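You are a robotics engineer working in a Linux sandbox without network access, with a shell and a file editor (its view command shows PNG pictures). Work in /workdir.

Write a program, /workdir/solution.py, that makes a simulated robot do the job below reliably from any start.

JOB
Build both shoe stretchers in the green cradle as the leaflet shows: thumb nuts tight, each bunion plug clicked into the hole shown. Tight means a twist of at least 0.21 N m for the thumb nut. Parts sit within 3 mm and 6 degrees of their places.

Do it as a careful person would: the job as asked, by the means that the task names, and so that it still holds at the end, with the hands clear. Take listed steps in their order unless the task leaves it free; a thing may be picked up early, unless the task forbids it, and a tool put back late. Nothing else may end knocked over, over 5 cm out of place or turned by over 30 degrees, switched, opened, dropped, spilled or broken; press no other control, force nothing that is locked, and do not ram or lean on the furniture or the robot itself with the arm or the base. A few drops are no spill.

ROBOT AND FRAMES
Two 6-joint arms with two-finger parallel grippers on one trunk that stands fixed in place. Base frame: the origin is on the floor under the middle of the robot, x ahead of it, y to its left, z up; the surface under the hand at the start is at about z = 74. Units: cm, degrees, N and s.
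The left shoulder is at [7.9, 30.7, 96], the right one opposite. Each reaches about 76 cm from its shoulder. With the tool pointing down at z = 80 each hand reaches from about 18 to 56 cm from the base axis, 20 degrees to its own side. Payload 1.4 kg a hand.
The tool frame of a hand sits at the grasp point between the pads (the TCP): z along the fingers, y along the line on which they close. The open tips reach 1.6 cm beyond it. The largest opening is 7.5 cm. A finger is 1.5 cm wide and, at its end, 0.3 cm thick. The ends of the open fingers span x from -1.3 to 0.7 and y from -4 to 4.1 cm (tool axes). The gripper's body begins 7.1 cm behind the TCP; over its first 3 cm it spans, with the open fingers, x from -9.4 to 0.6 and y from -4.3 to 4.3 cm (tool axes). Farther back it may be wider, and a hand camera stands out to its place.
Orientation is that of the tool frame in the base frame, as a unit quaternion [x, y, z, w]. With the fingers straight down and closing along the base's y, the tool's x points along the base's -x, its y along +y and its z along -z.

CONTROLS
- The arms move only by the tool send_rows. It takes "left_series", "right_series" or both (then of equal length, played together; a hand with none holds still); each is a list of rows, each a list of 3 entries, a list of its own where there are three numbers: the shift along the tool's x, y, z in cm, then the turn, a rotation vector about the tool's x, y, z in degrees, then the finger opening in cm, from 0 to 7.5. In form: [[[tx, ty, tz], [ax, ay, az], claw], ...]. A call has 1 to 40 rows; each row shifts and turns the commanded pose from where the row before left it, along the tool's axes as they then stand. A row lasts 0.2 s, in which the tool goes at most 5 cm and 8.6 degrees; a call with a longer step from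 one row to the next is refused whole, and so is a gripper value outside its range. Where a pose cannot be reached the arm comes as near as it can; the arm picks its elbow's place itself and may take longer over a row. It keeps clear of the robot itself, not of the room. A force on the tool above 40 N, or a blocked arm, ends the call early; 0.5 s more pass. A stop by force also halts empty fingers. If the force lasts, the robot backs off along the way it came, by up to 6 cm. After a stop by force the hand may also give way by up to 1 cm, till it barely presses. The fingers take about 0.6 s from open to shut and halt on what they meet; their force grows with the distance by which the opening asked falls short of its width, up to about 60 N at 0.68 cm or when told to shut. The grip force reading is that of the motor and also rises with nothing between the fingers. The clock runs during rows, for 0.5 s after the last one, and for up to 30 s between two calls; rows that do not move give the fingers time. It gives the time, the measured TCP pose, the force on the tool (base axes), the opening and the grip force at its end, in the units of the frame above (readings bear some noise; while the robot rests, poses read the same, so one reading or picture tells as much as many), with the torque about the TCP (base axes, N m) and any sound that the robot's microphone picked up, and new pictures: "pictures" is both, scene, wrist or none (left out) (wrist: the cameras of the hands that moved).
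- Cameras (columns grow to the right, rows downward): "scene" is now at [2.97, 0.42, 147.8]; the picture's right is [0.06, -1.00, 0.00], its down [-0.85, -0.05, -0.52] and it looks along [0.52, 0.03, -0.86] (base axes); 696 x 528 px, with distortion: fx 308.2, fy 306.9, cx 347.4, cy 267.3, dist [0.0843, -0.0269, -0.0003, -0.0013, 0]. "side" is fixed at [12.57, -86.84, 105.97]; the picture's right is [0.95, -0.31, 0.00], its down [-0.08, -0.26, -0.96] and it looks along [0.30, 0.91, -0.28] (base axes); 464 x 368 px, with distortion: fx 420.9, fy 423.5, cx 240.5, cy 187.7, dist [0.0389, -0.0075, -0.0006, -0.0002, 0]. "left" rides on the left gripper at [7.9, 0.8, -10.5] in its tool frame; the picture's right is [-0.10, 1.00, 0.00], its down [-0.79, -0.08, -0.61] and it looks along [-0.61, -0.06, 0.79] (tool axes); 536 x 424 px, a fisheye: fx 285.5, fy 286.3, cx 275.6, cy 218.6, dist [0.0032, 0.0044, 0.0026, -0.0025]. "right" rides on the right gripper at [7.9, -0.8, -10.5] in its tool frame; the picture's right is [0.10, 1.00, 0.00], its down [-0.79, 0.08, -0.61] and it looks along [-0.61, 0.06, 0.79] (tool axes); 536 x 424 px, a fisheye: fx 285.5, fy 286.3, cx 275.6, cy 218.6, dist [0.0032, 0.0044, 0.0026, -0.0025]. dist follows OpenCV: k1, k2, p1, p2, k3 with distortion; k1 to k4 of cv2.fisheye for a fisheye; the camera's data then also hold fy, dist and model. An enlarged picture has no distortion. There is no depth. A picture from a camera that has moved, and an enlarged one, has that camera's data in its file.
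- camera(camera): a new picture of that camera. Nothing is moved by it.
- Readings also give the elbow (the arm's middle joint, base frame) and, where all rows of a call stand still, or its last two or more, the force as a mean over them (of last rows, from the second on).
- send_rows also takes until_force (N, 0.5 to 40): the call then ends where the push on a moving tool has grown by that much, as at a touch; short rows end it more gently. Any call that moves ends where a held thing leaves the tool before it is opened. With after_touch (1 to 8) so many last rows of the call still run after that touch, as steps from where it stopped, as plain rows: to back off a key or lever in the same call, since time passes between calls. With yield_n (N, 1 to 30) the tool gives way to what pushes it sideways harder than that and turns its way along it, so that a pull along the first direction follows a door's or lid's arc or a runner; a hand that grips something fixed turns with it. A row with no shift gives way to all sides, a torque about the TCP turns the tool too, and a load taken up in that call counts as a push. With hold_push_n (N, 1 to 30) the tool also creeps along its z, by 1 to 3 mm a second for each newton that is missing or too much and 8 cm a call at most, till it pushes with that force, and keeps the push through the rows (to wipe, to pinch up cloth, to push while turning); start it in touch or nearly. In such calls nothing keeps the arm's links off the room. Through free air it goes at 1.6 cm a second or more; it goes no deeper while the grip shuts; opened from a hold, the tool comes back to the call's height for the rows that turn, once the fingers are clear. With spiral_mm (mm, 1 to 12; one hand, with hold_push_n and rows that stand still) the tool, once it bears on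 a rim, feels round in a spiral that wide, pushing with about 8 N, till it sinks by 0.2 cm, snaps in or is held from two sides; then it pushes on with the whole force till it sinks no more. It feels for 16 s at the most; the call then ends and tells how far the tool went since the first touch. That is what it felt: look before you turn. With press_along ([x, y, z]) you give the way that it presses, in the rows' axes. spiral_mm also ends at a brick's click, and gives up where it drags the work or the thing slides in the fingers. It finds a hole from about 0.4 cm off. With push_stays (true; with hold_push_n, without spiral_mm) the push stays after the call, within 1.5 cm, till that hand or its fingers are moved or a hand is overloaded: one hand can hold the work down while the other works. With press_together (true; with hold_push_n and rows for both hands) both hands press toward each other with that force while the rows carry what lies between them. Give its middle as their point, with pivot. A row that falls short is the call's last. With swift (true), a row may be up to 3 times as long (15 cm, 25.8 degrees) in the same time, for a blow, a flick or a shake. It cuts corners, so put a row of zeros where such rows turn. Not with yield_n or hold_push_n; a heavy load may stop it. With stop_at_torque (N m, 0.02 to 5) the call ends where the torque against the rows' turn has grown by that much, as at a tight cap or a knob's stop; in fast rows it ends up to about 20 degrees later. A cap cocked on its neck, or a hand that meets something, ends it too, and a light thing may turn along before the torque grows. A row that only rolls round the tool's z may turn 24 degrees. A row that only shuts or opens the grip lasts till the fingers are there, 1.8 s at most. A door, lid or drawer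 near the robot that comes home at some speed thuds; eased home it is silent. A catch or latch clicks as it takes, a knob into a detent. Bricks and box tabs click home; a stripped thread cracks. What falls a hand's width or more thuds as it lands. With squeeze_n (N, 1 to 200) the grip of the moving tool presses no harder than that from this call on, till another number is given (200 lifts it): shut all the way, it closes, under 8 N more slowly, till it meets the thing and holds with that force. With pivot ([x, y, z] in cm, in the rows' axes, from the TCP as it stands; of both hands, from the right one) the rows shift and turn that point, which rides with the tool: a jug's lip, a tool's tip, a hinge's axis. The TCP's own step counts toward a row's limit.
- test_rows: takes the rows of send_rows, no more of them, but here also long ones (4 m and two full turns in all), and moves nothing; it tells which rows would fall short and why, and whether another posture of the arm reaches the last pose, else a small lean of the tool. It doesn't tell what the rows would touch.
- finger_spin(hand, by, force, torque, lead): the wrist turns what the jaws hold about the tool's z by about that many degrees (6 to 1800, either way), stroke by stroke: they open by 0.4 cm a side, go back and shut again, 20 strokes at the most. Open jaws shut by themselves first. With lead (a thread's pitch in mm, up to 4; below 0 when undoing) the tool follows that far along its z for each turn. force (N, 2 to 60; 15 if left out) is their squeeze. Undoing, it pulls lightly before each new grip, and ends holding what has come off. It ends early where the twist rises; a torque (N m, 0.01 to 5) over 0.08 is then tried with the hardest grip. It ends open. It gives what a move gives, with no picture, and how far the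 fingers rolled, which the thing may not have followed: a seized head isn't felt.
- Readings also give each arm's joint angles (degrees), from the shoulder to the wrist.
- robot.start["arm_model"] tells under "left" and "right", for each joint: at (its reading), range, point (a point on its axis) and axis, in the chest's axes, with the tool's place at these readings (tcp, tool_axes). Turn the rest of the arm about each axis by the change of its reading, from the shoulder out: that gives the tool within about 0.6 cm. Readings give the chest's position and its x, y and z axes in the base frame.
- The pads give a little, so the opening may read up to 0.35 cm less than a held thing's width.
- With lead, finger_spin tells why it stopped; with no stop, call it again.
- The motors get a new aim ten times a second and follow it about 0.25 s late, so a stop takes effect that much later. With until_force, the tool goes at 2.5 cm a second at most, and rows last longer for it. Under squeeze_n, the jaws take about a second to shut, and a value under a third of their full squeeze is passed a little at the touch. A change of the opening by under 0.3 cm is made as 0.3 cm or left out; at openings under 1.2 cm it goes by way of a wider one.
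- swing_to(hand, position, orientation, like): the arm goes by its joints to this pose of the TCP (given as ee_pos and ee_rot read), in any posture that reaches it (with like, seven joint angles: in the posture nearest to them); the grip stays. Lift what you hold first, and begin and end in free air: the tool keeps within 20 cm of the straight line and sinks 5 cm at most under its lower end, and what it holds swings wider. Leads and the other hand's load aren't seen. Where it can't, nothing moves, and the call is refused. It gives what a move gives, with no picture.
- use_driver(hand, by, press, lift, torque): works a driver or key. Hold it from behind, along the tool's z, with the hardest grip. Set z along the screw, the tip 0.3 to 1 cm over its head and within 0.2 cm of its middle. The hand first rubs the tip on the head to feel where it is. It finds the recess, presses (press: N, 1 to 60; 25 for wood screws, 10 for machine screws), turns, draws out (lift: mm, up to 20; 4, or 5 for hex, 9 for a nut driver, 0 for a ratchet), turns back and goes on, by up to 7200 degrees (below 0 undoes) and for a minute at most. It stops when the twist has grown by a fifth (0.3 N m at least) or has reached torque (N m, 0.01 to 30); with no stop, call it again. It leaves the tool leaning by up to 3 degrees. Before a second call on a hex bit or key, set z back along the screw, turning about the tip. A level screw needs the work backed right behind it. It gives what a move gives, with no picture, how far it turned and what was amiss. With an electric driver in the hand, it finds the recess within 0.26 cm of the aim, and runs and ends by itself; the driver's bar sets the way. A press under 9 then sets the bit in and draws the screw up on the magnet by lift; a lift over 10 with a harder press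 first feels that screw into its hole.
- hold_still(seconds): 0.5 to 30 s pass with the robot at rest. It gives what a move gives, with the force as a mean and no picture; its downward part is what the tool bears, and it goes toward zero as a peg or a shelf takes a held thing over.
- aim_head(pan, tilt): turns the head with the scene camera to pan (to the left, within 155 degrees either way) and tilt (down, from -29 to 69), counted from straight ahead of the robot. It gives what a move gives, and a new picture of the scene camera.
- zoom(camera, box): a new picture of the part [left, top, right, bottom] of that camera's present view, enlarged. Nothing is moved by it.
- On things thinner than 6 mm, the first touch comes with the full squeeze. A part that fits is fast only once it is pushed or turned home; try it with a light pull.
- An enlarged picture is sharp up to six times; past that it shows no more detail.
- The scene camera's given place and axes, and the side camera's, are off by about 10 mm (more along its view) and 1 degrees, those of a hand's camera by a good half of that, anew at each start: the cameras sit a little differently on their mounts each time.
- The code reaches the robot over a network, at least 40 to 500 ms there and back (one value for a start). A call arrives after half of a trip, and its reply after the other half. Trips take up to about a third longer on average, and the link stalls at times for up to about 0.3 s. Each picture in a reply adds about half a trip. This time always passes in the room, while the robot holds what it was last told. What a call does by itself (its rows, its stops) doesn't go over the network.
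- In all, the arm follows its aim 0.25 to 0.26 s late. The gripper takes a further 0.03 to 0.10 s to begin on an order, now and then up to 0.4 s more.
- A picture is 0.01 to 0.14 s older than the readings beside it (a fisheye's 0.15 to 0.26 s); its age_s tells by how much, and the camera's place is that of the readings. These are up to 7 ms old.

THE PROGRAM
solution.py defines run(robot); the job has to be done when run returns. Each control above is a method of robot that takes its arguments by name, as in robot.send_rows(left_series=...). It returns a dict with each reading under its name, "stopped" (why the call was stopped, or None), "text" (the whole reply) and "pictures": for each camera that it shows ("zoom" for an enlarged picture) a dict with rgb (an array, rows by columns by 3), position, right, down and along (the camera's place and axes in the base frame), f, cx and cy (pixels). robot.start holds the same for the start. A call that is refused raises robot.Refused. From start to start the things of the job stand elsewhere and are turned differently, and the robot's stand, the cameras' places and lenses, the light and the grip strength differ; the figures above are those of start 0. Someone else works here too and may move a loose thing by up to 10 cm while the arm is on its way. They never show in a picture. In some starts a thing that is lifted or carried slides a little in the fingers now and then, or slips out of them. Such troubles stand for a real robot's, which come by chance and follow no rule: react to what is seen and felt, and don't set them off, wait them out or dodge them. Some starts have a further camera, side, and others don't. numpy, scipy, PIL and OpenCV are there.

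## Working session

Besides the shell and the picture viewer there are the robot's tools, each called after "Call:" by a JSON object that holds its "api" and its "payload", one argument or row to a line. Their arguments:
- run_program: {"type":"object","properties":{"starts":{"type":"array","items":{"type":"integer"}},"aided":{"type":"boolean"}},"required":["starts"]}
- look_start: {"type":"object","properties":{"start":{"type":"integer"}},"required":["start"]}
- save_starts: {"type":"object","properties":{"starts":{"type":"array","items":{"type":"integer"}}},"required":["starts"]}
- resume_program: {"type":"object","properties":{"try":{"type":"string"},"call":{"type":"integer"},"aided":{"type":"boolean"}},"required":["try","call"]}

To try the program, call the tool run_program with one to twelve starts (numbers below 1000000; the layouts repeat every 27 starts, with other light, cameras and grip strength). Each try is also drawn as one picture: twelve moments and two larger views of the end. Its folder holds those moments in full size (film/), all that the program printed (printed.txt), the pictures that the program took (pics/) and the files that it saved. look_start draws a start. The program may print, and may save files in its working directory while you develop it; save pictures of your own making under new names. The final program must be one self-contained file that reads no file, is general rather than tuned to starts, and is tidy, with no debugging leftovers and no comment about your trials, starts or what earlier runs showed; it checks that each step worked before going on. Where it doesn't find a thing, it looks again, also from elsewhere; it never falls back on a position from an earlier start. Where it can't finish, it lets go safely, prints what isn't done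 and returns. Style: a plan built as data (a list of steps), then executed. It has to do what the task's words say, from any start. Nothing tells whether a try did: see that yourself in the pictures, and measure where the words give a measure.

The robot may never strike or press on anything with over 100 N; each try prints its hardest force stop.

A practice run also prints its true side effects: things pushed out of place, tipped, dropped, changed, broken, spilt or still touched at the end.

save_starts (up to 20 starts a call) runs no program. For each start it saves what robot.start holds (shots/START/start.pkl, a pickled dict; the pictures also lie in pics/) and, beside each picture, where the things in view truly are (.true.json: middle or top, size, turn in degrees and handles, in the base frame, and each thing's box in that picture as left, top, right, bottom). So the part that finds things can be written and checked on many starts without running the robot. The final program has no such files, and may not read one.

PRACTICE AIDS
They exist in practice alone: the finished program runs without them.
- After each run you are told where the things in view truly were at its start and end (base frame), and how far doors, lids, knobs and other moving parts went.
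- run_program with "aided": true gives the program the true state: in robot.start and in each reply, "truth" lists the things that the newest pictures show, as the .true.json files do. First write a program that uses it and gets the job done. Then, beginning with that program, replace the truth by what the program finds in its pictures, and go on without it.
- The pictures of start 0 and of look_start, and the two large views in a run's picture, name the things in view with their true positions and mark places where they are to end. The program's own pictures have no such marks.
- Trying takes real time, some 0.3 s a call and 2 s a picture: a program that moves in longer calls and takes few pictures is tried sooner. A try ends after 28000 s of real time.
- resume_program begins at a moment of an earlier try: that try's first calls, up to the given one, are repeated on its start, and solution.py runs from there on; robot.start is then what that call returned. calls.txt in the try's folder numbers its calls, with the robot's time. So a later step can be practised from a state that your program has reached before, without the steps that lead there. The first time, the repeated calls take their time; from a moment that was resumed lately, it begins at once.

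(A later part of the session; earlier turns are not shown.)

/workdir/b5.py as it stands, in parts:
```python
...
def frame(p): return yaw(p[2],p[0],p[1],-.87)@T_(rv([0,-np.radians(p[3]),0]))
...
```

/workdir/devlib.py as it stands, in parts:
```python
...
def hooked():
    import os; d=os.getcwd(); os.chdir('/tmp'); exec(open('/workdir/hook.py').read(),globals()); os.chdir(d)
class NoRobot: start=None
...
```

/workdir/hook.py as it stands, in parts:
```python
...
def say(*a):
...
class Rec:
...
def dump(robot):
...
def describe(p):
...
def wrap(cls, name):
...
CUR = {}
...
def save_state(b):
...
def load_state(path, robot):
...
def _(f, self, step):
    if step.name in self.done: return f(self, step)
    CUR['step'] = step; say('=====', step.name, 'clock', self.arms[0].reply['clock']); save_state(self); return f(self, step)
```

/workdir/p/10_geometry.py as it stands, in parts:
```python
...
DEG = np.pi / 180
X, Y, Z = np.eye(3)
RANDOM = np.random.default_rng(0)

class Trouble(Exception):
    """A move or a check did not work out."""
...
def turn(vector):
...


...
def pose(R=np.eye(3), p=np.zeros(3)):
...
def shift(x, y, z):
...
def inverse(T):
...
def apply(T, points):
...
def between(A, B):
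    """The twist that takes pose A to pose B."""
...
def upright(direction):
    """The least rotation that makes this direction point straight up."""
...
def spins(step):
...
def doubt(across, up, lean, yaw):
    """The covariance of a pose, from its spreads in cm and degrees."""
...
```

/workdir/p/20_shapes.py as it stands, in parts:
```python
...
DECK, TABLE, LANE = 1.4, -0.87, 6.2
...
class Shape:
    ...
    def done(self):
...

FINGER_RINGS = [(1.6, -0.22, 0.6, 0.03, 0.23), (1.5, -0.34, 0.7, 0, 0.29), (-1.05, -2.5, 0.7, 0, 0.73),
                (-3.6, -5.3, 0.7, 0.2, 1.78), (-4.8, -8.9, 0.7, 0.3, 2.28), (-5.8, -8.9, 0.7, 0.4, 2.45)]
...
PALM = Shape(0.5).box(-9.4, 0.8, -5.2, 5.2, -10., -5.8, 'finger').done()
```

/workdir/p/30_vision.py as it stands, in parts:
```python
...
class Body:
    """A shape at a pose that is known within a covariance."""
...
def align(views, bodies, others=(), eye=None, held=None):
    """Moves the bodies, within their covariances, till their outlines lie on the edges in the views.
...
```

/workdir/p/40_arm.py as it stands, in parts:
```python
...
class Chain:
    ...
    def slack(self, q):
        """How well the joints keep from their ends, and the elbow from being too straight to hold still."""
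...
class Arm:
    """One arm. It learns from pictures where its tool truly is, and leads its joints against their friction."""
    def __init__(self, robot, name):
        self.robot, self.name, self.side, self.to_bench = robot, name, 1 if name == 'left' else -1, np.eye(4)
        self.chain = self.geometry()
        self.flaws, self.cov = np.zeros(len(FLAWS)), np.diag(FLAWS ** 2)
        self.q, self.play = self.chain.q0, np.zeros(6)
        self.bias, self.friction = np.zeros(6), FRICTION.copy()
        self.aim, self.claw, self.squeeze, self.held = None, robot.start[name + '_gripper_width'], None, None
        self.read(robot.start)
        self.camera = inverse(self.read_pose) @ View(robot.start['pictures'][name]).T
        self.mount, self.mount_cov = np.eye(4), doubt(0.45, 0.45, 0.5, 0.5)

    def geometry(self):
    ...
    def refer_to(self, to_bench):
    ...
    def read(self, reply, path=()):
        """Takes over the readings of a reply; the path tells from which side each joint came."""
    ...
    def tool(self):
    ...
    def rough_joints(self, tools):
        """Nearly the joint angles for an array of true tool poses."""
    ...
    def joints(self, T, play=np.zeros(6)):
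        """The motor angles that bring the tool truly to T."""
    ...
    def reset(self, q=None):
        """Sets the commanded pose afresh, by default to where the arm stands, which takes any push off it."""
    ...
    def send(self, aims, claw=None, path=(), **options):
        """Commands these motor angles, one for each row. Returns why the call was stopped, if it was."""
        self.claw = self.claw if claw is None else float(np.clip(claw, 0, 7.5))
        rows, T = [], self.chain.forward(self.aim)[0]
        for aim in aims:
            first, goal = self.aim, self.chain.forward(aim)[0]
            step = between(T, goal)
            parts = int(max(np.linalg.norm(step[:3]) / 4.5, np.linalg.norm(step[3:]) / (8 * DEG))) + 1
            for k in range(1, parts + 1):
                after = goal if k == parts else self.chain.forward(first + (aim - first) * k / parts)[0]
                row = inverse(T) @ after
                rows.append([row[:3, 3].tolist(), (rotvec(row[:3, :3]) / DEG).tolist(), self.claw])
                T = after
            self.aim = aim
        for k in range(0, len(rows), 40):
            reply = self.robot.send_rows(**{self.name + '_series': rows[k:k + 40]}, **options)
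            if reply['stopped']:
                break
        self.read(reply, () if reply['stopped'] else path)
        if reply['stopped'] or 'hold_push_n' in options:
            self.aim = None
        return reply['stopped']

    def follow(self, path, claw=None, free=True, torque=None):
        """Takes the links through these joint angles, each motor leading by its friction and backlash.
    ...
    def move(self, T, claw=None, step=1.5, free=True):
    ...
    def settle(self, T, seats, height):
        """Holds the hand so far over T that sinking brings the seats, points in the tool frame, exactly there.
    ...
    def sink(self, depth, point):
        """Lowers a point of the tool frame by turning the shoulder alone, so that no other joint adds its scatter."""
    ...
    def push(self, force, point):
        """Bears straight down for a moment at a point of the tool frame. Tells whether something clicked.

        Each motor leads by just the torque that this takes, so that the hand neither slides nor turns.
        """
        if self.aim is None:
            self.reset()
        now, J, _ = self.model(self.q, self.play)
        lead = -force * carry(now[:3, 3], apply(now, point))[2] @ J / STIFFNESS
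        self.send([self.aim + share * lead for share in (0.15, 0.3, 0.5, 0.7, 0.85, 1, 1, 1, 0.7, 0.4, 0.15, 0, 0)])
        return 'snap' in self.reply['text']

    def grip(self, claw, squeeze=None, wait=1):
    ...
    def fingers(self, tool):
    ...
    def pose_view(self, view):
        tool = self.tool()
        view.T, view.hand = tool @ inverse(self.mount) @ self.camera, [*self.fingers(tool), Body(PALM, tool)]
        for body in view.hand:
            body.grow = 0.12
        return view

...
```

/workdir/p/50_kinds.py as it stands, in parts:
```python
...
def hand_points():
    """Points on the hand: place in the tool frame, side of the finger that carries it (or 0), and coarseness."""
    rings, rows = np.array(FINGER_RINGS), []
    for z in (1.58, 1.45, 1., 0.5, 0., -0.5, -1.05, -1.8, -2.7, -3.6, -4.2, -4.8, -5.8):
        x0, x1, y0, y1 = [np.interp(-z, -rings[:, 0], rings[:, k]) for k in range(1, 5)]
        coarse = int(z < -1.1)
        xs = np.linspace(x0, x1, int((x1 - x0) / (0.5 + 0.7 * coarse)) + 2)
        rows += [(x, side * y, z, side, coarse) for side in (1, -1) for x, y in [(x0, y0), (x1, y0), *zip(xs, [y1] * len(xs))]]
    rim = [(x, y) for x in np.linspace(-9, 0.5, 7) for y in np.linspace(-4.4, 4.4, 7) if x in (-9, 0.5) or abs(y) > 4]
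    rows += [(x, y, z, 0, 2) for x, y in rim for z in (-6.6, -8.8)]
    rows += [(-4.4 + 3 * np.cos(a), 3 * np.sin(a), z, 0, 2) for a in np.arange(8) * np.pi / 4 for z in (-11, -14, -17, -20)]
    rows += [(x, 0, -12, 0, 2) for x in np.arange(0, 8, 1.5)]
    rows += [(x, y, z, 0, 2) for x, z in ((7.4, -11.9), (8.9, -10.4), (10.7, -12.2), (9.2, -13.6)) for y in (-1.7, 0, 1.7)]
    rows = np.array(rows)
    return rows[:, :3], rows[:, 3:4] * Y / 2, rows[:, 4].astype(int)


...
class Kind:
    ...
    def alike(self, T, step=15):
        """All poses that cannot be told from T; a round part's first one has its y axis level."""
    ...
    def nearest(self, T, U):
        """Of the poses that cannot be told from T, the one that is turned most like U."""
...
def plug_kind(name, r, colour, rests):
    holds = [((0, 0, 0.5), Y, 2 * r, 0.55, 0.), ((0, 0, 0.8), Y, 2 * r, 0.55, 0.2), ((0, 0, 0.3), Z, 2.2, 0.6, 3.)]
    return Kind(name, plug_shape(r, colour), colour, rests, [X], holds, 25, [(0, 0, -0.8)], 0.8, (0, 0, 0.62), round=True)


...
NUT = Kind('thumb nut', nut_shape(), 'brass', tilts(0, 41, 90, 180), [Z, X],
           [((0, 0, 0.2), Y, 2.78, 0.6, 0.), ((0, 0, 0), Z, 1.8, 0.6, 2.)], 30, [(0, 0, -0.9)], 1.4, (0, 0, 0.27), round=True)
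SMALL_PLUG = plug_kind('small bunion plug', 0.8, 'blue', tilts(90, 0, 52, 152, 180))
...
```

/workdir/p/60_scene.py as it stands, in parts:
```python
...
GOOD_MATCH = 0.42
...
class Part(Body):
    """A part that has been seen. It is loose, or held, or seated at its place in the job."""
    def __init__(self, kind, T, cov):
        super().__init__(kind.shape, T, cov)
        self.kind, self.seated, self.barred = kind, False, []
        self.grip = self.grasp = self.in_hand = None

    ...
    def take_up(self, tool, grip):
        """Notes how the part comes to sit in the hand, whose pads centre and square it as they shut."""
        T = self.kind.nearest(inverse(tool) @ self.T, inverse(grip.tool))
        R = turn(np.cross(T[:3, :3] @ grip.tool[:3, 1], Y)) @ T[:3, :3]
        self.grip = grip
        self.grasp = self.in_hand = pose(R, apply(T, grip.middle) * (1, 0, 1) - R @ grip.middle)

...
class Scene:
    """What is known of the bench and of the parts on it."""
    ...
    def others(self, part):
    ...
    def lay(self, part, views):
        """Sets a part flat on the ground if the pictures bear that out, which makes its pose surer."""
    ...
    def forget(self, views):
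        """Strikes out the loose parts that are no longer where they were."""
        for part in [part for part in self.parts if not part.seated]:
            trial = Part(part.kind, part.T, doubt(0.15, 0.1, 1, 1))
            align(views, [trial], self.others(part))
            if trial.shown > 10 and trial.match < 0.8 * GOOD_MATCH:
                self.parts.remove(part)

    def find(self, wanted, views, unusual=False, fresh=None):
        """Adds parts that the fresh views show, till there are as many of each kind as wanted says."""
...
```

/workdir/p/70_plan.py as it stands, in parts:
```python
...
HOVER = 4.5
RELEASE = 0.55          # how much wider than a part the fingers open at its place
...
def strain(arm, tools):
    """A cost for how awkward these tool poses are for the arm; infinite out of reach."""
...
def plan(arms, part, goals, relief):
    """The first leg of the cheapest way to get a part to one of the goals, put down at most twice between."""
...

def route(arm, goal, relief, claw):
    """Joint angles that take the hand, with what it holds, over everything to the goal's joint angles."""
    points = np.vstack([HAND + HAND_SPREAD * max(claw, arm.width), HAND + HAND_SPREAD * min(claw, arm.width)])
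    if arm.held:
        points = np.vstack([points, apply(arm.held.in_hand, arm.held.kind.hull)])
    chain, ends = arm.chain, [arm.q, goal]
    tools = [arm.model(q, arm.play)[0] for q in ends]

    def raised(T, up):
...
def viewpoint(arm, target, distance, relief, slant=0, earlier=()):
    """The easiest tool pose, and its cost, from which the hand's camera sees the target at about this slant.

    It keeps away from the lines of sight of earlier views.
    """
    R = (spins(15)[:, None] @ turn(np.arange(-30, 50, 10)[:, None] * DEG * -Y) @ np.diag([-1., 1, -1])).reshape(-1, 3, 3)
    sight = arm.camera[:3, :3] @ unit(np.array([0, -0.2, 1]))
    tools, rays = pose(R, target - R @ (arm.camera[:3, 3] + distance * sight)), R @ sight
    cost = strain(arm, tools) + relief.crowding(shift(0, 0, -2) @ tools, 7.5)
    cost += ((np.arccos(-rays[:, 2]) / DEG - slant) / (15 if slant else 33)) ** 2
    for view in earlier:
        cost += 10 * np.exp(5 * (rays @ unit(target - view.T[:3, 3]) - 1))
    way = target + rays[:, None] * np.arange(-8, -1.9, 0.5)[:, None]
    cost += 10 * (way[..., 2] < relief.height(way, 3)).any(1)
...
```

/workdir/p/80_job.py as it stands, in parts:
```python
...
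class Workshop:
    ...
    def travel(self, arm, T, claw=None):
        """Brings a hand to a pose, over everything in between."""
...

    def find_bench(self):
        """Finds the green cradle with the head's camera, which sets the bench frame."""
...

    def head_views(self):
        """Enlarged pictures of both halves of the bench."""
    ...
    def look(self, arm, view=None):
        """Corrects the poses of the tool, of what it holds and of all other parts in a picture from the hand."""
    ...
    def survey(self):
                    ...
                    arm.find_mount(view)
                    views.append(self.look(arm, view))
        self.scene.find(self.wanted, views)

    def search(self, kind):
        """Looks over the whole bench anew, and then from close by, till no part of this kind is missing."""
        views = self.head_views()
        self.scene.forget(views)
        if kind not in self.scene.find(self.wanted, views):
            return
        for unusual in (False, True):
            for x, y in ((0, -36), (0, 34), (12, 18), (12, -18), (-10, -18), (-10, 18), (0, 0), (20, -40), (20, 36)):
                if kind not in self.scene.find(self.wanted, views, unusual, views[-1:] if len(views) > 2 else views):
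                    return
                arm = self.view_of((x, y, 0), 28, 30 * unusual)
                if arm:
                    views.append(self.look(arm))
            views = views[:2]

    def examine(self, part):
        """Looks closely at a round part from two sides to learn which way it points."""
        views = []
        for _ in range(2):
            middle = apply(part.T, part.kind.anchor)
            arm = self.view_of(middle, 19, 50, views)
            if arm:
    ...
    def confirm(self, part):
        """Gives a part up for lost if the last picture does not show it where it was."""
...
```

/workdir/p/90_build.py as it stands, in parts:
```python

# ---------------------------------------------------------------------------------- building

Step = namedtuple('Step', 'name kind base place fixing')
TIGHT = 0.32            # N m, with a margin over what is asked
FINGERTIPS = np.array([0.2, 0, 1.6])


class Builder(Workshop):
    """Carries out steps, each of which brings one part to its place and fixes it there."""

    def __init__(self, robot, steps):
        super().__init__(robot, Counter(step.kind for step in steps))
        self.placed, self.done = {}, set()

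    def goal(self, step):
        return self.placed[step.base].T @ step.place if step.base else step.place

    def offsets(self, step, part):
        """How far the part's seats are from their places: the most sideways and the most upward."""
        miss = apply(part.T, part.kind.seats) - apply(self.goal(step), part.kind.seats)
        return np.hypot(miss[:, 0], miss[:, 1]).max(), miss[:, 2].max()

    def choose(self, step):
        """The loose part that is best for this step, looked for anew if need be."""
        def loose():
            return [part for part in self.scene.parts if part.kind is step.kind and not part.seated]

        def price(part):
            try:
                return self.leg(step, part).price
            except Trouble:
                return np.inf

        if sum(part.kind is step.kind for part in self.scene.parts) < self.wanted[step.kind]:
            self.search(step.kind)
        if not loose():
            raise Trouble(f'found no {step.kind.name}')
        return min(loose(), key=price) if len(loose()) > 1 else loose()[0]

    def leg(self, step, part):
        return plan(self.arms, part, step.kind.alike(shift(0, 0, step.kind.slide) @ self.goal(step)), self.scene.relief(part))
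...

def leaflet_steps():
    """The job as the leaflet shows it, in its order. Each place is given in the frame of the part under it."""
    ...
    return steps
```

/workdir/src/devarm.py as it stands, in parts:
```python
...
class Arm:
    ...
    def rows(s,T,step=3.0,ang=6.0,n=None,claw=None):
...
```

```bash
cd /workdir && cp -r p p_bak1 && python3 - <<'E'
def sub(f,a,b,n=1):
    s=open(f).read(); assert s.count(a)>=1,(f,a); assert n!=1 or s.count(a)==1,(f,a,s.count(a)); open(f,'w').write(s.replace(a,b))
A='p/40_arm.py'
sub(A,"""        self.mount, self.mount_cov = np.eye(4), doubt(0.45, 0.45, 0.5, 0.5)
""","""        self.mount, self.mount_cov, self.seeming = np.eye(4), doubt(0.45, 0.45, 0.5, 0.5), np.eye(4)
""")
sub(A,"""        self.aim, self.claw, self.squeeze, self.held = None, robot.start[name + '_gripper_width'], None, None
""","""        self.aim, self.claw, self.held, self.snaps = None, robot.start[name + '_gripper_width'], None, 0
""")
sub(A,"""            reply = self.robot.send_rows(**{self.name + '_series': rows[k:k + 40]}, **options)
""","""            reply = self.robot.send_rows(**{self.name + '_series': rows[k:k + 40]}, **options)
            self.snaps += 'snap' in reply['text']
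""")
sub(A,"if reply['stopped'] or 'hold_push_n' in options:","if reply['stopped']:")
sub(A,'''at a point of the tool frame. Tells whether something clicked.''','''at a point of the tool frame.''')
sub(A,"""        self.send([self.aim + share * lead for share in (0.15, 0.3, 0.5, 0.7, 0.85, 1, 1, 1, 0.7, 0.4, 0.15, 0, 0)])
        return 'snap' in self.reply['text']
""","""        return self.send([self.aim + share * lead for share in (0.15, 0.3, 0.5, 0.7, 0.85, 1, 1, 1, 0.7, 0.4, 0.15, 0, 0)])
""")
sub(A,"""        tool = self.tool()
        view.T, view.hand = tool @ inverse(self.mount) @ self.camera, [*self.fingers(tool), Body(PALM, tool)]
""","""        tool = self.tool()
        view.T = tool @ inverse(self.mount) @ self.camera
        view.hand = [*self.fingers(tool @ self.seeming), Body(PALM, tool @ self.seeming)]
""")
s=open(A).read()+'''
    def lengthen(self, by):
        """Takes in that the fingers reach so much farther than they seem to, along the camera's line of sight."""
        sight = FINGERTIPS - (inverse(self.mount) @ self.camera)[:3, 3]
        step = pose(p=sight * by / sight[2] + 0.1 * X)
        self.mount, self.seeming = self.mount @ step, inverse(step)
'''
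open(A,'w').write(s)
sub('p/20_shapes.py',"FINGER_RINGS = [","FINGERTIPS = np.array([0.2, 0, 1.6])\nFINGER_RINGS = [")
sub('p/10_geometry.py',"RANDOM =","DOWN = np.diag([-1., 1, -1])        # the tool's axes when it points straight down\nRANDOM =")
for f in ('p/70_plan.py','p/80_job.py'): sub(f,"np.diag([-1., 1, -1])","DOWN",0)
K='p/50_kinds.py'
sub(K,"        coarse = int(z < -1.1)\n","        x0, x1, coarse = x0 - 0.17, x1 + 0.15, int(z < -1.1)\n")
sub(K,"0.8, (0, 0, 0.62), round=True)","0.8, (0, 0, 0.62), True, 0.15)")
sub(K,"(0, 0, 0.27), round=True)","(0, 0, 0.27), True, 0.5)")
S='p/60_scene.py'
sub(S,"self.grip = self.grasp = self.in_hand = None","self.grip = self.grasp = self.in_hand = self.origin = None")
sub(S,"        self.grip = grip\n","        self.grip, self.origin = grip, tool @ T\n")
sub(S,'''        """Strikes out the loose parts that are no longer where they were."""
        for part in [part for part in self.parts if not part.seated]:
            trial = Part(part.kind, part.T, doubt(0.15, 0.1, 1, 1))
            align(views, [trial], self.others(part))
            if trial.shown > 10 and trial.match < 0.8 * GOOD_MATCH:
                self.parts.remove(part)
''','''        """Strikes out the loose parts that are no longer where they were, and returns them."""
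        gone = []
        for part in [part for part in self.parts if not part.seated]:
            trial = Part(part.kind, part.T, doubt(0.15, 0.1, 1, 1))
            align(views, [trial], self.others(part))
            if trial.shown > 15 * part.shape.radius ** 0.7 and trial.match < 0.8 * GOOD_MATCH:
                gone.append(part)
        self.parts = [part for part in self.parts if part not in gone]
        return gone
''')
J='p/80_job.py'
sub(J,"""                    views.append(self.look(arm, view))
        self.scene.find(self.wanted, views)
""","""                    views.append(self.look(arm, view))
        self.scene.find(self.wanted, views)
        for arm in self.arms[::-1]:
            self.feel_fingertips(arm)

    def feel_fingertips(self, arm):
        \"\"\"Touches a free spot of the bench lightly, which tells how far the fingers truly reach.\"\"\"
        relief, R = self.scene.relief(), spins(30) @ DOWN
        spots = np.array([(x, y * arm.side, 0.) for x in np.arange(-13, 4, 2) for y in np.arange(3, 36, 2)])
        spots[:, 2] = self.scene.ground.height(spots)
        spots = spots[(relief.height(spots, -1) == spots[:, 2]) & (spots[:, 2] < DECK)]
        spots[:, 2] = np.where(spots[:, 2] > 1, DECK, 0)
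        tools = pose(R, spots[:, None] - R @ FINGERTIPS).reshape(-1, 4, 4)
        cost = strain(arm, tools) + relief.crowding(shift(0, 0, 0.4) @ tools, 1.5) + 0.2 * np.hypot(*tools[:, :2, 3].T)
        T = tools[np.argmin(cost)]
        self.travel(arm, shift(0, 0, 3) @ T, 0)
        self.look(arm)
        arm.move(shift(0, 0, 1.1) @ T, step=0.5)
        self.look(arm)
        arm.sink(arm.tool()[2, 3] - T[2, 3] + 0.6, FINGERTIPS)
        self.look(arm)
        arm.lengthen(np.clip(arm.tool()[2, 3] - T[2, 3], -0.2, 0.7))
        self.lift(arm)
""")
sub(J,"""    def find_bench(self):""","""    def lift(self, arm, height=HOVER):
        \"\"\"Raises a hand straight up, as far as it reaches.\"\"\"
        path = []
        for up in np.linspace(0, height, int(height / 0.8) + 2)[1:]:
            T = shift(0, 0, up) @ arm.tool()
            if arm.chain.slack(arm.rough_joints(T)) < -6:
                break
            path.append(arm.joints(T))
        if path:
            arm.follow(path, free=False)

    def find_bench(self):""")
E
python3 - <<'E'
s=open('/workdir/p/90_build.py').read()
tail=s[s.index("def leaflet_steps"):]
head='''
# ---------------------------------------------------------------------------------- building

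Step = namedtuple('Step', 'name kind base place fixing')
SNUG, TIGHT = 0.2, 0.42             # N m, as the wrist reckons them with its own friction
PUSHES = (10, 16, 22, 28)           # N


class Builder(Workshop):
    """Carries out steps, each of which brings one part to its place and fixes it there."""

    def __init__(self, robot, steps):
        super().__init__(robot, Counter(step.kind for step in steps))
        self.steps, self.placed, self.done = steps, {}, set()

    def goal(self, step):
        return self.placed[step.base].T @ step.place if step.base else step.place

    def offsets(self, step, part):
        """How far the part's seats are from their places: the most sideways and the most upward."""
        miss = apply(part.T, part.kind.seats) - apply(self.goal(step), part.kind.seats)
        return np.hypot(miss[:, 0], miss[:, 1]).max(), miss[:, 2].max()

    def choose(self, step):
        """The loose part that is best for this step, looked for anew if need be."""
        def loose():
            return [part for part in self.scene.parts if part.kind is step.kind and not part.seated]

        def price(part):
            try:
                return self.leg(step, part).price + 0.03 * np.linalg.norm(part.middle - self.goal(step)[:3, 3])
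            except Trouble:
                return np.inf

        if sum(part.kind is step.kind for part in self.scene.parts) < self.wanted[step.kind]:
            self.search(step.kind)
        if not loose():
            raise Trouble(f'found no {step.kind.name}')
        return min(loose(), key=price) if len(loose()) > 1 else loose()[0]

    def leg(self, step, part):
        return plan(self.arms, part, step.kind.alike(shift(0, 0, step.kind.slide) @ self.goal(step)), self.scene.relief(part))

    def pick(self, part, leg):
        """Takes a part up, after looking at it from right above."""
        arm, kind, grip = leg.arm, part.kind, part.kind.grips[leg.grip]

        def over(height):
            return shift(0, 0, height) @ kind.nearest(part.T, leg.start) @ grip.tool

        self.travel(arm, over(HOVER), grip.opening)
        for height in (2.2, 0):
            part.cov = part.cov + doubt(0.1, 0.02, 0.4, 1.5)
            view = self.look(arm)
            self.confirm(part)
            if height and self.scene.forget([view]):
                raise Trouble('a part has been moved')
            arm.move(over(height), step=0.8, free=height > 0)
        for _ in range(3):
            self.look(arm)
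            if np.linalg.norm(between(arm.tool(), over(0))[:3]) < (0.15 if kind.round else 0.25):
                break
            arm.move(over(0), free=False)
        part.take_up(arm.tool(), grip)
        arm.grip(0, kind.squeeze, 6)
        arm.held = part
        if not grip.width - 0.45 < arm.width < grip.width + 0.3:
            part.barred.append((self.arms.index(arm), leg.grip))
            self.let_go(arm)
            raise Trouble(f'the fingers missed the {kind.name}')
        self.lift(arm)
        self.look(arm)

    def let_go(self, arm, opening=None):
        """Opens the fingers, lifts the hand and looks at how the part has come to rest."""
        part, arm.held = arm.held, None
        part.T, part.cov = arm.tool() @ part.in_hand, doubt(0.2, 0.3, 3, 3)
        arm.grip(opening or part.grip.opening, wait=3)
        self.lift(arm)
        return self.look(arm)

    def put_down(self, arm, goal):
        """Sets the held part down on free ground."""
        part = arm.held
        self.travel(arm, shift(0, 0, 2.5) @ goal @ inverse(part.in_hand))
        self.look(arm)
        arm.move(shift(0, 0, -0.15) @ goal @ inverse(part.in_hand), step=0.5, free=False)
        view = self.let_go(arm)
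        part.barred = []
        self.confirm(part)
        self.scene.lay(part, [view])

    def insert(self, step, arm, planned):
        """Lowers the held part onto its seats, trying afresh until they engage."""
        part, kind = arm.held, step.kind

        def over(height):
            return shift(0, 0, height) @ kind.nearest(self.goal(step), planned) @ inverse(part.in_hand)

        def engaged():
            for body in self.placed.values():
                body.cov = body.cov + doubt(0.05, 0, 0, 0.3)
            self.look(arm)
            aside, up = self.offsets(step, part)
            return up < kind.gap - 0.25 and aside < 0.3

        self.travel(arm, over(kind.gap + 2))
        for attempt in range(8):
            self.look(arm)
            arm.move(over(kind.gap + 0.7), step=0.4)
            for _ in range(2):
                self.look(arm)
                seats = apply(part.in_hand, kind.seats)
                arm.settle(over(kind.gap), seats, 0.45)
            height = (apply(arm.tool(), seats) - apply(self.goal(step), kind.seats))[:, 2].mean()
            arm.sink(height - kind.gap + 1.1, seats.mean(0))
            if engaged():
                break
            self.lift(arm, 1.6)
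        else:
            raise Trouble(f'the {kind.name} does not go in')
        if not step.fixing and kind.gap > 1:
            lowest = [up for up in (0, 0.3) if np.isfinite(self.scene.relief(part).crowding(over(up)[None], part.grip.width + RELEASE))]
            arm.move(over(min(lowest, default=kind.slide)), step=0.5, free=False)
        else:
            arm.push(4, seats.mean(0))

    def bring(self, step):
        """Brings a part to its place, by way of free ground if it must change hands or be turned over."""
        for _ in range(6):
            part = self.choose(step)
            if part.kind.round:
                self.examine(part)
            leg = self.leg(step, part)
            self.pick(part, leg)
            if leg.final:
                break
            self.put_down(leg.arm, leg.goal)
        else:
            raise Trouble(f'the {step.kind.name} does not come to lie right')
        arm, snaps = leg.arm, leg.arm.snaps
        self.insert(step, arm, leg.goal)
        if step.fixing == 'press':
            for force in PUSHES[:3]:
                if arm.snaps > snaps or arm.push(force, apply(part.in_hand, part.kind.seats[0])):
                    break
        self.let_go(arm, part.grip.width + RELEASE)
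        self.confirm(part)
        self.accept(step, part)
        if not step.fixing or step.fixing == 'press' and arm.snaps > snaps:
            self.done.add(step.name)

    def in_place(self, step, part):
        aside, up = self.offsets(step, part)
        loose = 0 if step.name in self.done or not step.fixing else part.kind.slide + 0.15
        return aside < 0.3 and up < 0.3 + loose and part.T[2, 2] > np.cos((12 if part.kind.round else 5) * DEG)

    def accept(self, step, part):
        """Books a part as seated if the last picture shows it so."""
        if not self.in_place(step, part):
            raise Trouble(f'the {part.kind.name} has not come to its place')
        height = part.T[2, 3] if step.fixing == 'screw' else self.goal(step)[2, 3]
        part.T = pose(upright(part.T[:3, 2]) @ part.T[:3, :3], (*part.T[:2, 3], height))
        part.cov, part.seated, self.placed[step.name] = doubt(0.05, 0, 0, 0.5), True, part

    def screw(self, step):
        """Runs a nut down its stud stroke by stroke, and tightens it slowly till it no longer follows."""
        nut, R = self.placed[step.name], spins(6)[::-1] @ DOWN

        def ring(up, rotations):
            return pose(rotations, nut.T[:3, 3] + up * Z - rotations @ (0.1 * X))

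        def stroke(rotations, torque):
            """Grips the nut and turns it. Returns the degrees turned, if it met that torque."""
            for _ in range(2):
                if np.linalg.norm(between(arm.tool(), ring(1.25, rotations[0]))[:3]) > 0.15:
                    arm.move(ring(1.25, rotations[0]), step=0.6, free=False)
            arm.grip(0, 60, 5)
            if abs(arm.width - 2.7) > 0.35:
                raise Trouble('the fingers missed the thumb nut')
            first = arm.q[5]
            met = arm.follow([arm.joints(T) for T in ring(1.1, rotations)], free=False, torque=torque)
            turned = abs(arm.q[5] - first) / DEG
            if met:
                arm.reset()
            arm.grip(4.2, wait=2)
            return turned if met else None

        def height():
            nut.cov = doubt(0.03, 0.3, 0, 1)
            self.look(arm)
            return self.offsets(step, nut)[1]

        runs = [(longest_run(arm, ring(1.1, R), self.scene.relief(nut)), arm) for arm in self.arms]
        run, arm = max(runs, key=lambda item: len(item[0]) + 3 * (item[1] not in self.parked))
        if len(run) < 6:
            raise Trouble('neither hand can turn the thumb nut')
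        fast = R[run]
        slow = turn(np.arange(min(4 * len(run) - 3, 38))[:, None] * -1.5 * DEG * Z) @ fast[0]
        self.travel(arm, ring(3.5, fast[0]), 4.2)
        gently, held = False, 0
        for _ in range(8 + 600 // len(run)):
            up = height()
            turned = stroke(slow, TIGHT) if gently else stroke(fast, SNUG)
            held = held + 1 if gently and turned is not None and turned < 25 else 0
            if held == 2 and up < 0.2:
                self.lift(arm)
                self.done.add(step.name)
                return
            gently = turned is not None or gently and up < 0.05
            back = np.argmin(np.linalg.norm(fast - arm.tool()[:3, :3], axis=(1, 2)))
            arm.follow([arm.joints(T) for T in ring(1.6, fast[back::-1])], free=False)
            if held == 2:
                arm.follow([arm.joints(T) for T in ring(1.6, fast)], free=False)
                stroke(fast[::-1], None)
        raise Trouble('the thumb nut does not come tight')

    def press(self, step):
        """Presses a plug with the shut fingertips, harder and harder till it snaps home."""
        plug = self.placed[step.name]
        leans = np.arange(-30, 65, 5)
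        R = (spins(10)[:, None] @ turn(leans[:, None] * DEG * -Y) @ DOWN).reshape(-1, 3, 3)
        tips = FINGERTIPS + 0.55 * np.clip(-R[:, 2, :1] / 0.2, -1, 1) * X
        tools = pose(R, apply(plug.T, 1.45 * Z) - (R @ tips[..., None])[..., 0])
        crowding = self.scene.relief(plug).crowding(shift(0, 0, -0.3) @ tools, 0)
        costs = np.array([strain(arm, tools) + crowding + 4 * (1 + R[:, 2, 2]) for arm in self.arms])
        if not np.isfinite(costs).any():
            raise Trouble(f'neither hand can press the {step.kind.name}')
        a, k = np.unravel_index(np.argmin(costs), costs.shape)
        arm, tip, snaps = self.arms[a], tips[k], self.arms[a].snaps

        def over(height):
            return pose(R[k], apply(plug.T, (1.45 + height) * Z) - R[k] @ tip)

        self.travel(arm, over(2.5), 0)
        self.look(arm)
        arm.move(over(0.7), step=0.5)
        self.look(arm)
        arm.settle(over(0), tip[None], 0.45)
        arm.sink(apply(arm.tool(), tip)[2] - apply(over(0), tip)[2] + 0.5, tip)
        for force in PUSHES:
            if arm.snaps > snaps or np.linalg.norm(apply(arm.tool(), tip) - apply(over(0), tip)) > 0.5 or arm.push(force, tip):
                break
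        self.lift(arm)
        self.look(arm)
        if arm.snaps == snaps:
            raise Trouble(f'the {step.kind.name} has not snapped in')
        self.done.add(step.name)

    def recover(self):
        """After a mishap: puts back what is still held, takes the hands away and looks at the bench afresh."""
        for arm in self.arms:
            if arm in self.parked:
                continue
            arm.reset()
            part = arm.held
            if part:
                arm.grip(0, part.kind.squeeze, 4)
                if abs(arm.width - part.grip.width) > 0.5:
                    self.scene.parts.remove(part)
                    arm.held = None
            if not arm.held and arm.width > 0.3:
                arm.grip(arm.width + RELEASE * (arm.claw == 0), wait=3)
            self.lift(arm)
            if arm.held:
                self.put_down(arm, part.origin)
        views = self.head_views()
        self.scene.forget(views)
        self.scene.find(self.wanted, views)

    def do(self, step):
        """Carries out one step, and starts on it anew after each mishap."""
        for tried in range(8):
            try:
                if tried:
                    self.recover()
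                if step.name not in self.placed:
                    self.bring(step)
                if step.name not in self.done:
                    getattr(self, step.fixing)(step)
                return
            except (Trouble, self.robot.Refused) as trouble:
                self.report(step, trouble)
        raise Trouble(f'gave up on the {step.name}')

    def report(self, step, trouble):
        print(f'{step.name}: {trouble}')


'''
open('/workdir/p/90_build.py','w').write(head+tail.replace("'click'","'press'"))
s=open('/workdir/p/70_plan.py').read()
s=s.replace('''def route(arm''','''def longest_run(arm, tools, relief):
    """Of a ring of tool poses, the most in a row that the arm can follow."""
    q = arm.rough_joints(shift(0, 0, 0.5) @ tools)
    ends = np.minimum(q - arm.chain.limits[:, 0], arm.chain.limits[:, 1] - q).min(-1)
    free = (ends > 9 * DEG) & (arm.chain.slack(q) > -3) & np.isfinite(relief.crowding(shift(0, 0, 0.3) @ tools, 4.2))
    order = np.roll(np.arange(len(tools)), -np.argmin(free))
    runs = np.split(order, np.flatnonzero(~free[order]))
    return max((run[free[run]] for run in runs), key=len)


def route(arm''')
open('/workdir/p/70_plan.py','w').write(s)
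s=open('/workdir/hook.py').read()
s+='''
@wrap(Builder, 'report')
def _(f, self, step, trouble): say('NOTE TROUBLE', trouble, '|', ' < '.join(x.name for x in traceback.extract_tb(trouble.__traceback__)[::-1] if x.name not in ('_', '<lambda>'))); f(self, step, trouble)
@wrap(Arm, 'lengthen')
def _(f, self, by): say('NOTE lengthen', self.name, round(by, 2)); f(self, by)
@wrap(Arm, 'follow')
def _(f, self, path, claw=None, free=True, torque=None):
    q = self.q[5]; r = f(self, path, claw, free, torque)
    if torque: say('  STROKE', torque, r, round((self.q[5] - q) / DEG), 'tq', self.reply[self.name + '_wrist_torque'][2], 'nut', np.array(CUR['b'].offsets(CUR['step'], CUR['b'].placed[CUR['step'].name])), 'tool', self.tool()[:3, 3] - CUR['b'].placed[CUR['step'].name].T[:3, 3])
    return r
@wrap(Scene, 'forget')
def _(f, self, views):
    gone = f(self, views)
    for p in gone: say('NOTE forgot', describe(p))
    return gone
'''
s=s.replace("CUR['step'] = step; say('====='","CUR['step'] = step; CUR['b'] = self; say('====='")
open('/workdir/hook.py','w').write(s)
s=open('/workdir/sm').read().replace('SPIN','STROKE'); open('/workdir/sm','w').write(s)
E
cat > t16.py <<'E'
exec(open('devlib.py').read())
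class R: pass
r=R(); r.start=pickle.load(open('shots/0/start.pkl','rb'))
Rr=spins(6)[::-1]@DOWN
for x in (40.5,45.5,50.5,55.5,60.5):
  out=[]
  for y in (-.5,4.5,9.5,14.5,19.5,24.5):
    arms=[Arm(r,'left'),Arm(r,'right')]; tb=shift(-x,-y,-74.9)
    for a in arms: a.refer_to(tb)
    rel=Scene(tb).relief()
    out.append([[len(longest_run(a,pose(Rr,np.array([-9.4,l,7.3+1.1])),rel)) for a in arms] for l in (6.2,-6.2)])
  print(x,out)
E
python3 t16.py
```

```text
40.5 [[[38, 38], [38, 39]], [[39, 12], [38, 39]], [[39, 1], [39, 38]], [[40, 0], [39, 38]], [[40, 0], [39, 5]], [[40, 0], [39, 0]]]
45.5 [[[38, 17], [13, 38]], [[38, 5], [38, 38]], [[39, 0], [39, 39]], [[39, 0], [39, 9]], [[39, 0], [39, 0]], [[39, 0], [38, 0]]]
50.5 [[[38, 6], [4, 38]], [[38, 0], [14, 38]], [[38, 0], [38, 10]], [[38, 0], [38, 2]], [[39, 0], [38, 0]], [[39, 0], [39, 0]]]
55.5 [[[16, 0], [0, 38]], [[38, 0], [3, 8]], [[38, 0], [10, 1]], [[38, 0], [38, 0]], [[39, 0], [38, 0]], [[38, 0], [38, 0]]]
60.5 [[[3, 0], [0, 4]], [[8, 0], [0, 0]], [[14, 0], [1, 0]], [[38, 0], [6, 0]], [[38, 0], [11, 0]], [[38, 0], [38, 0]]]
```

```bash
cd /workdir && cat > sub.py <<'E'
def sub(f,a,b,n=1):
    f='/workdir/'+f; s=open(f).read(); assert s.count(a)>=1,(f,a); assert n!=1 or s.count(a)==1,(f,a,s.count(a)); open(f,'w').write(s.replace(a,b))
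E
python3 - <<'E'
from sub import sub
B='p/90_build.py'
sub(B,"nut, R = self.placed[step.name], spins(6)[::-1] @ DOWN","nut = self.placed[step.name]")
sub(B,"nut.T[:3, 3] + up * Z - rotations @ (0.1 * X))","nut.T[:3, 3] + up * Z - rotations @ (0.15, 0, 1.15))")
sub(B,"ring(1.25, rotations[0])","ring(0.1, rotations[0])",0)
sub(B,"ring(1.1, rotations)","ring(-0.05, rotations)")
sub(B,"""        runs = [(longest_run(arm, ring(1.1, R), self.scene.relief(nut)), arm) for arm in self.arms]
        run, arm = max(runs, key=lambda item: len(item[0]) + 3 * (item[1] not in self.parked))
        if len(run) < 6:
            raise Trouble('neither hand can turn the thumb nut')
        fast = R[run]
        slow = turn(np.arange(min(4 * len(run) - 3, 38))[:, None] * -1.5 * DEG * Z) @ fast[0]
        self.travel(arm, ring(3.5, fast[0]), 4.2)
        gently, held = False, 0
        for _ in range(8 + 600 // len(run)):
""","""        relief, options = self.scene.relief(nut), []
        for arm in self.arms:
            for lean in (0, 12, 24):
                R = spins(6)[::-1] @ turn(-lean * DEG * Y) @ DOWN
                R = R[longest_run(arm, ring(0, R), relief)]
                options.append((min(len(R), 34) - 0.5 * lean + (arm not in self.parked), arm, R))
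        _, arm, fast = max(options, key=lambda option: option[0])
        if len(fast) < 6:
            raise Trouble('neither hand can turn the thumb nut')
        slow = turn(np.arange(min(4 * len(fast) - 3, 38))[:, None] * -1.5 * DEG * Z) @ fast[0]
        self.travel(arm, ring(2.5, fast[0]), 4.2)
        gently, held = False, 0
        for _ in range(8 + 600 // len(fast)):
""")
sub(B,"ring(1.6,","ring(0.45,",0)
sub('p/70_plan.py',"(ends > 9 * DEG) & (arm.chain.slack(q) > -3)","(ends > 12 * DEG) & (arm.chain.slack(q) > -3)")
E
sed -i 's/pose(Rr,np.array(\[-9.4,l,7.3+1.1\])),rel)) for a in arms\]/pose(Q,np.array([-9.4,l,7.3])-Q@(.15,0,1.15)),rel)) for a in arms for Q in [spins(6)[::-1]@turn(-le*DEG*Y)@DOWN for le in (0,12,24)]]/; s/for x in (40.5,45.5,50.5,55.5,60.5)/for x in (55.5,60.5)/; s/(-.5,4.5,9.5,14.5,19.5,24.5)/(4.5,9.5,14.5)/' t16.py && python3 t16.py
cat > e12.py <<'E'
def run(robot):
    robot = Rec(robot)
    try:
        steps = leaflet_steps(); b = load_state('/workdir/runs/020_start0/st/363.pkl', robot); b.steps = steps
        b.done = {s.name for s in steps[:8]}
        for arm in b.arms: arm.seeming = np.eye(4); arm.snaps = 0
        for s in steps[8:10]: b.placed[s.name].T[2, 3] += .6
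        for arm in b.arms[::-1]: b.feel_fingertips(arm)
        for step in steps[8:]: b.do(step)
        save_state(b); say('END')
    except Exception:
        say(traceback.format_exc()); print(traceback.format_exc()[-300:])
    dump(robot)
E
./mk e12.py
```

```text
55.5 [[[37, 36, 34, 0, 0, 0], [3, 24, 28, 7, 35, 31]], [[37, 36, 34, 0, 0, 0], [9, 36, 32, 1, 0, 26]], [[37, 35, 33, 0, 0, 0], [37, 36, 34, 0, 0, 14]]]
60.5 [[[7, 35, 31, 0, 0, 0], [0, 0, 15, 0, 0, 22]], [[11, 35, 33, 0, 0, 0], [0, 0, 25, 0, 0, 11]], [[37, 35, 33, 0, 0, 0], [5, 32, 30, 0, 0, 0]]]
```

Call:
{"api": "resume_program", "payload": {
  "try": "020_start0",
  "call": 363
}}

```text
start 0: the program ran to its end; ended at 2834 s after 1075 calls; force stops 0; side effects: none; picture: runs/031_start0/film.png
truly, at the start (base frame, cm): stretcher spindle middle [50.0, 23.0, 78.1], turned 0.0 degrees; left beech toe half middle [58.1, 38.9, 76.7], turned 0.0 degrees; right beech toe half middle [58.1, 31.2, 76.7], turned 0.0 degrees; beech heel block middle [37.1, 31.6, 76.3], turned 113.0 degrees; stretcher spindle middle [50.0, -14.0, 78.1], turned 0.0 degrees; left cedar toe half middle [58.1, -22.1, 76.7], turned 0.0 degrees; right cedar toe half middle [58.1, -29.8, 76.7], turned 0.0 degrees; cedar heel block middle [44.9, -28.2, 76.3], turned 180.0 degrees; thumb nut middle [57.6, 47.8, 75.8], turned -92.0 degrees; thumb nut middle [31.5, -32.1, 75.0], turned -165.0 degrees; small bunion plug middle [70.6, 27.5, 75.1], turned -8.0 degrees; small bunion plug middle [37.9, 46.9, 75.7], turned -17.0 degrees; small bunion plug middle [46.7, -40.8, 74.8], turned -131.0 degrees; small bunion plug middle [35.6, -41.0, 74.8], turned -109.0 degrees; large bunion plug middle [41.3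, 41.4, 76.0], turned -60.0 degrees; large bunion plug middle [37.2, -34.3, 76.0], turned 93.0 degrees
truly, at the end (base frame, cm): stretcher spindle middle [49.3, 10.7, 79.5], turned -1.0 degrees; left beech toe half middle [59.5, 13.1, 78.7], turned 0.0 degrees; right beech toe half middle [59.3, 7.9, 78.7], turned -1.0 degrees; beech heel block middle [41.5, 10.8, 79.9], turned -1.0 degrees; stretcher spindle middle [49.0, -1.8, 79.5], turned -1.0 degrees; left cedar toe half middle [59.1, 0.7, 78.7], turned -2.0 degrees; right cedar toe half middle [59.0, -4.5, 78.7], turned -1.0 degrees; cedar heel block middle [41.2, -1.6, 79.9], turned -1.0 degrees; thumb nut middle [41.1, -1.7, 82.2], turned -27.0 degrees; thumb nut middle [41.4, 10.8, 82.2], turned 132.0 degrees; small bunion plug middle [70.6, 27.5, 75.1], turned -8.0 degrees; small bunion plug middle [54.3, 8.4, 80.7], turned 127.0 degrees; small bunion plug middle [63.1, 12.6, 79.8], turned -145.0 degrees; small bunion plug middle [62.6, 0.1, 79.8], turned 40.0 degrees; large bunion plug middle [41.4, 41.4, 76.0], turned -60.0 degrees; large bunion plug middle [37.2, -34.3, 76.0], turned 93.0 degrees
cedar thumb nut: the thumb nut does not come tight
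cedar thumb nut: the thumb nut does not come tight
small bunion plug in the left cedar toe half: the small bunion plug does not go in
small bunion plug in the right beech toe half: the fingers missed the small bunion plug
small bunion plug in the right cedar toe half: neither hand can get at the small bunion plug
small bunion plug in the right cedar toe half: neither hand can get at the small bunion plug
small bunion plug in the right cedar toe half: neither hand can get at the small bunion plug
small bunion plug in the right cedar toe half: neither hand can get at the small bunion plug
small bunion plug in the right cedar toe half: neither hand can get at the small bunion plug
small bunion plug in the right cedar toe half: neither hand can get at the small bunion plug
small bunion plug in the right cedar toe half: neither hand can get at the small bunion plug
small bunion plug in the right cedar toe half: neither hand can get at the small bunion plug
                                                                                                                     ~^^^^^^^^^^^^
  File "solution.py", line 1812, in do
    raise Trouble(f'gave up on the {step.name}')
<run_path>.Trouble: gave up on the small bunion plug in the right cedar toe half
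```

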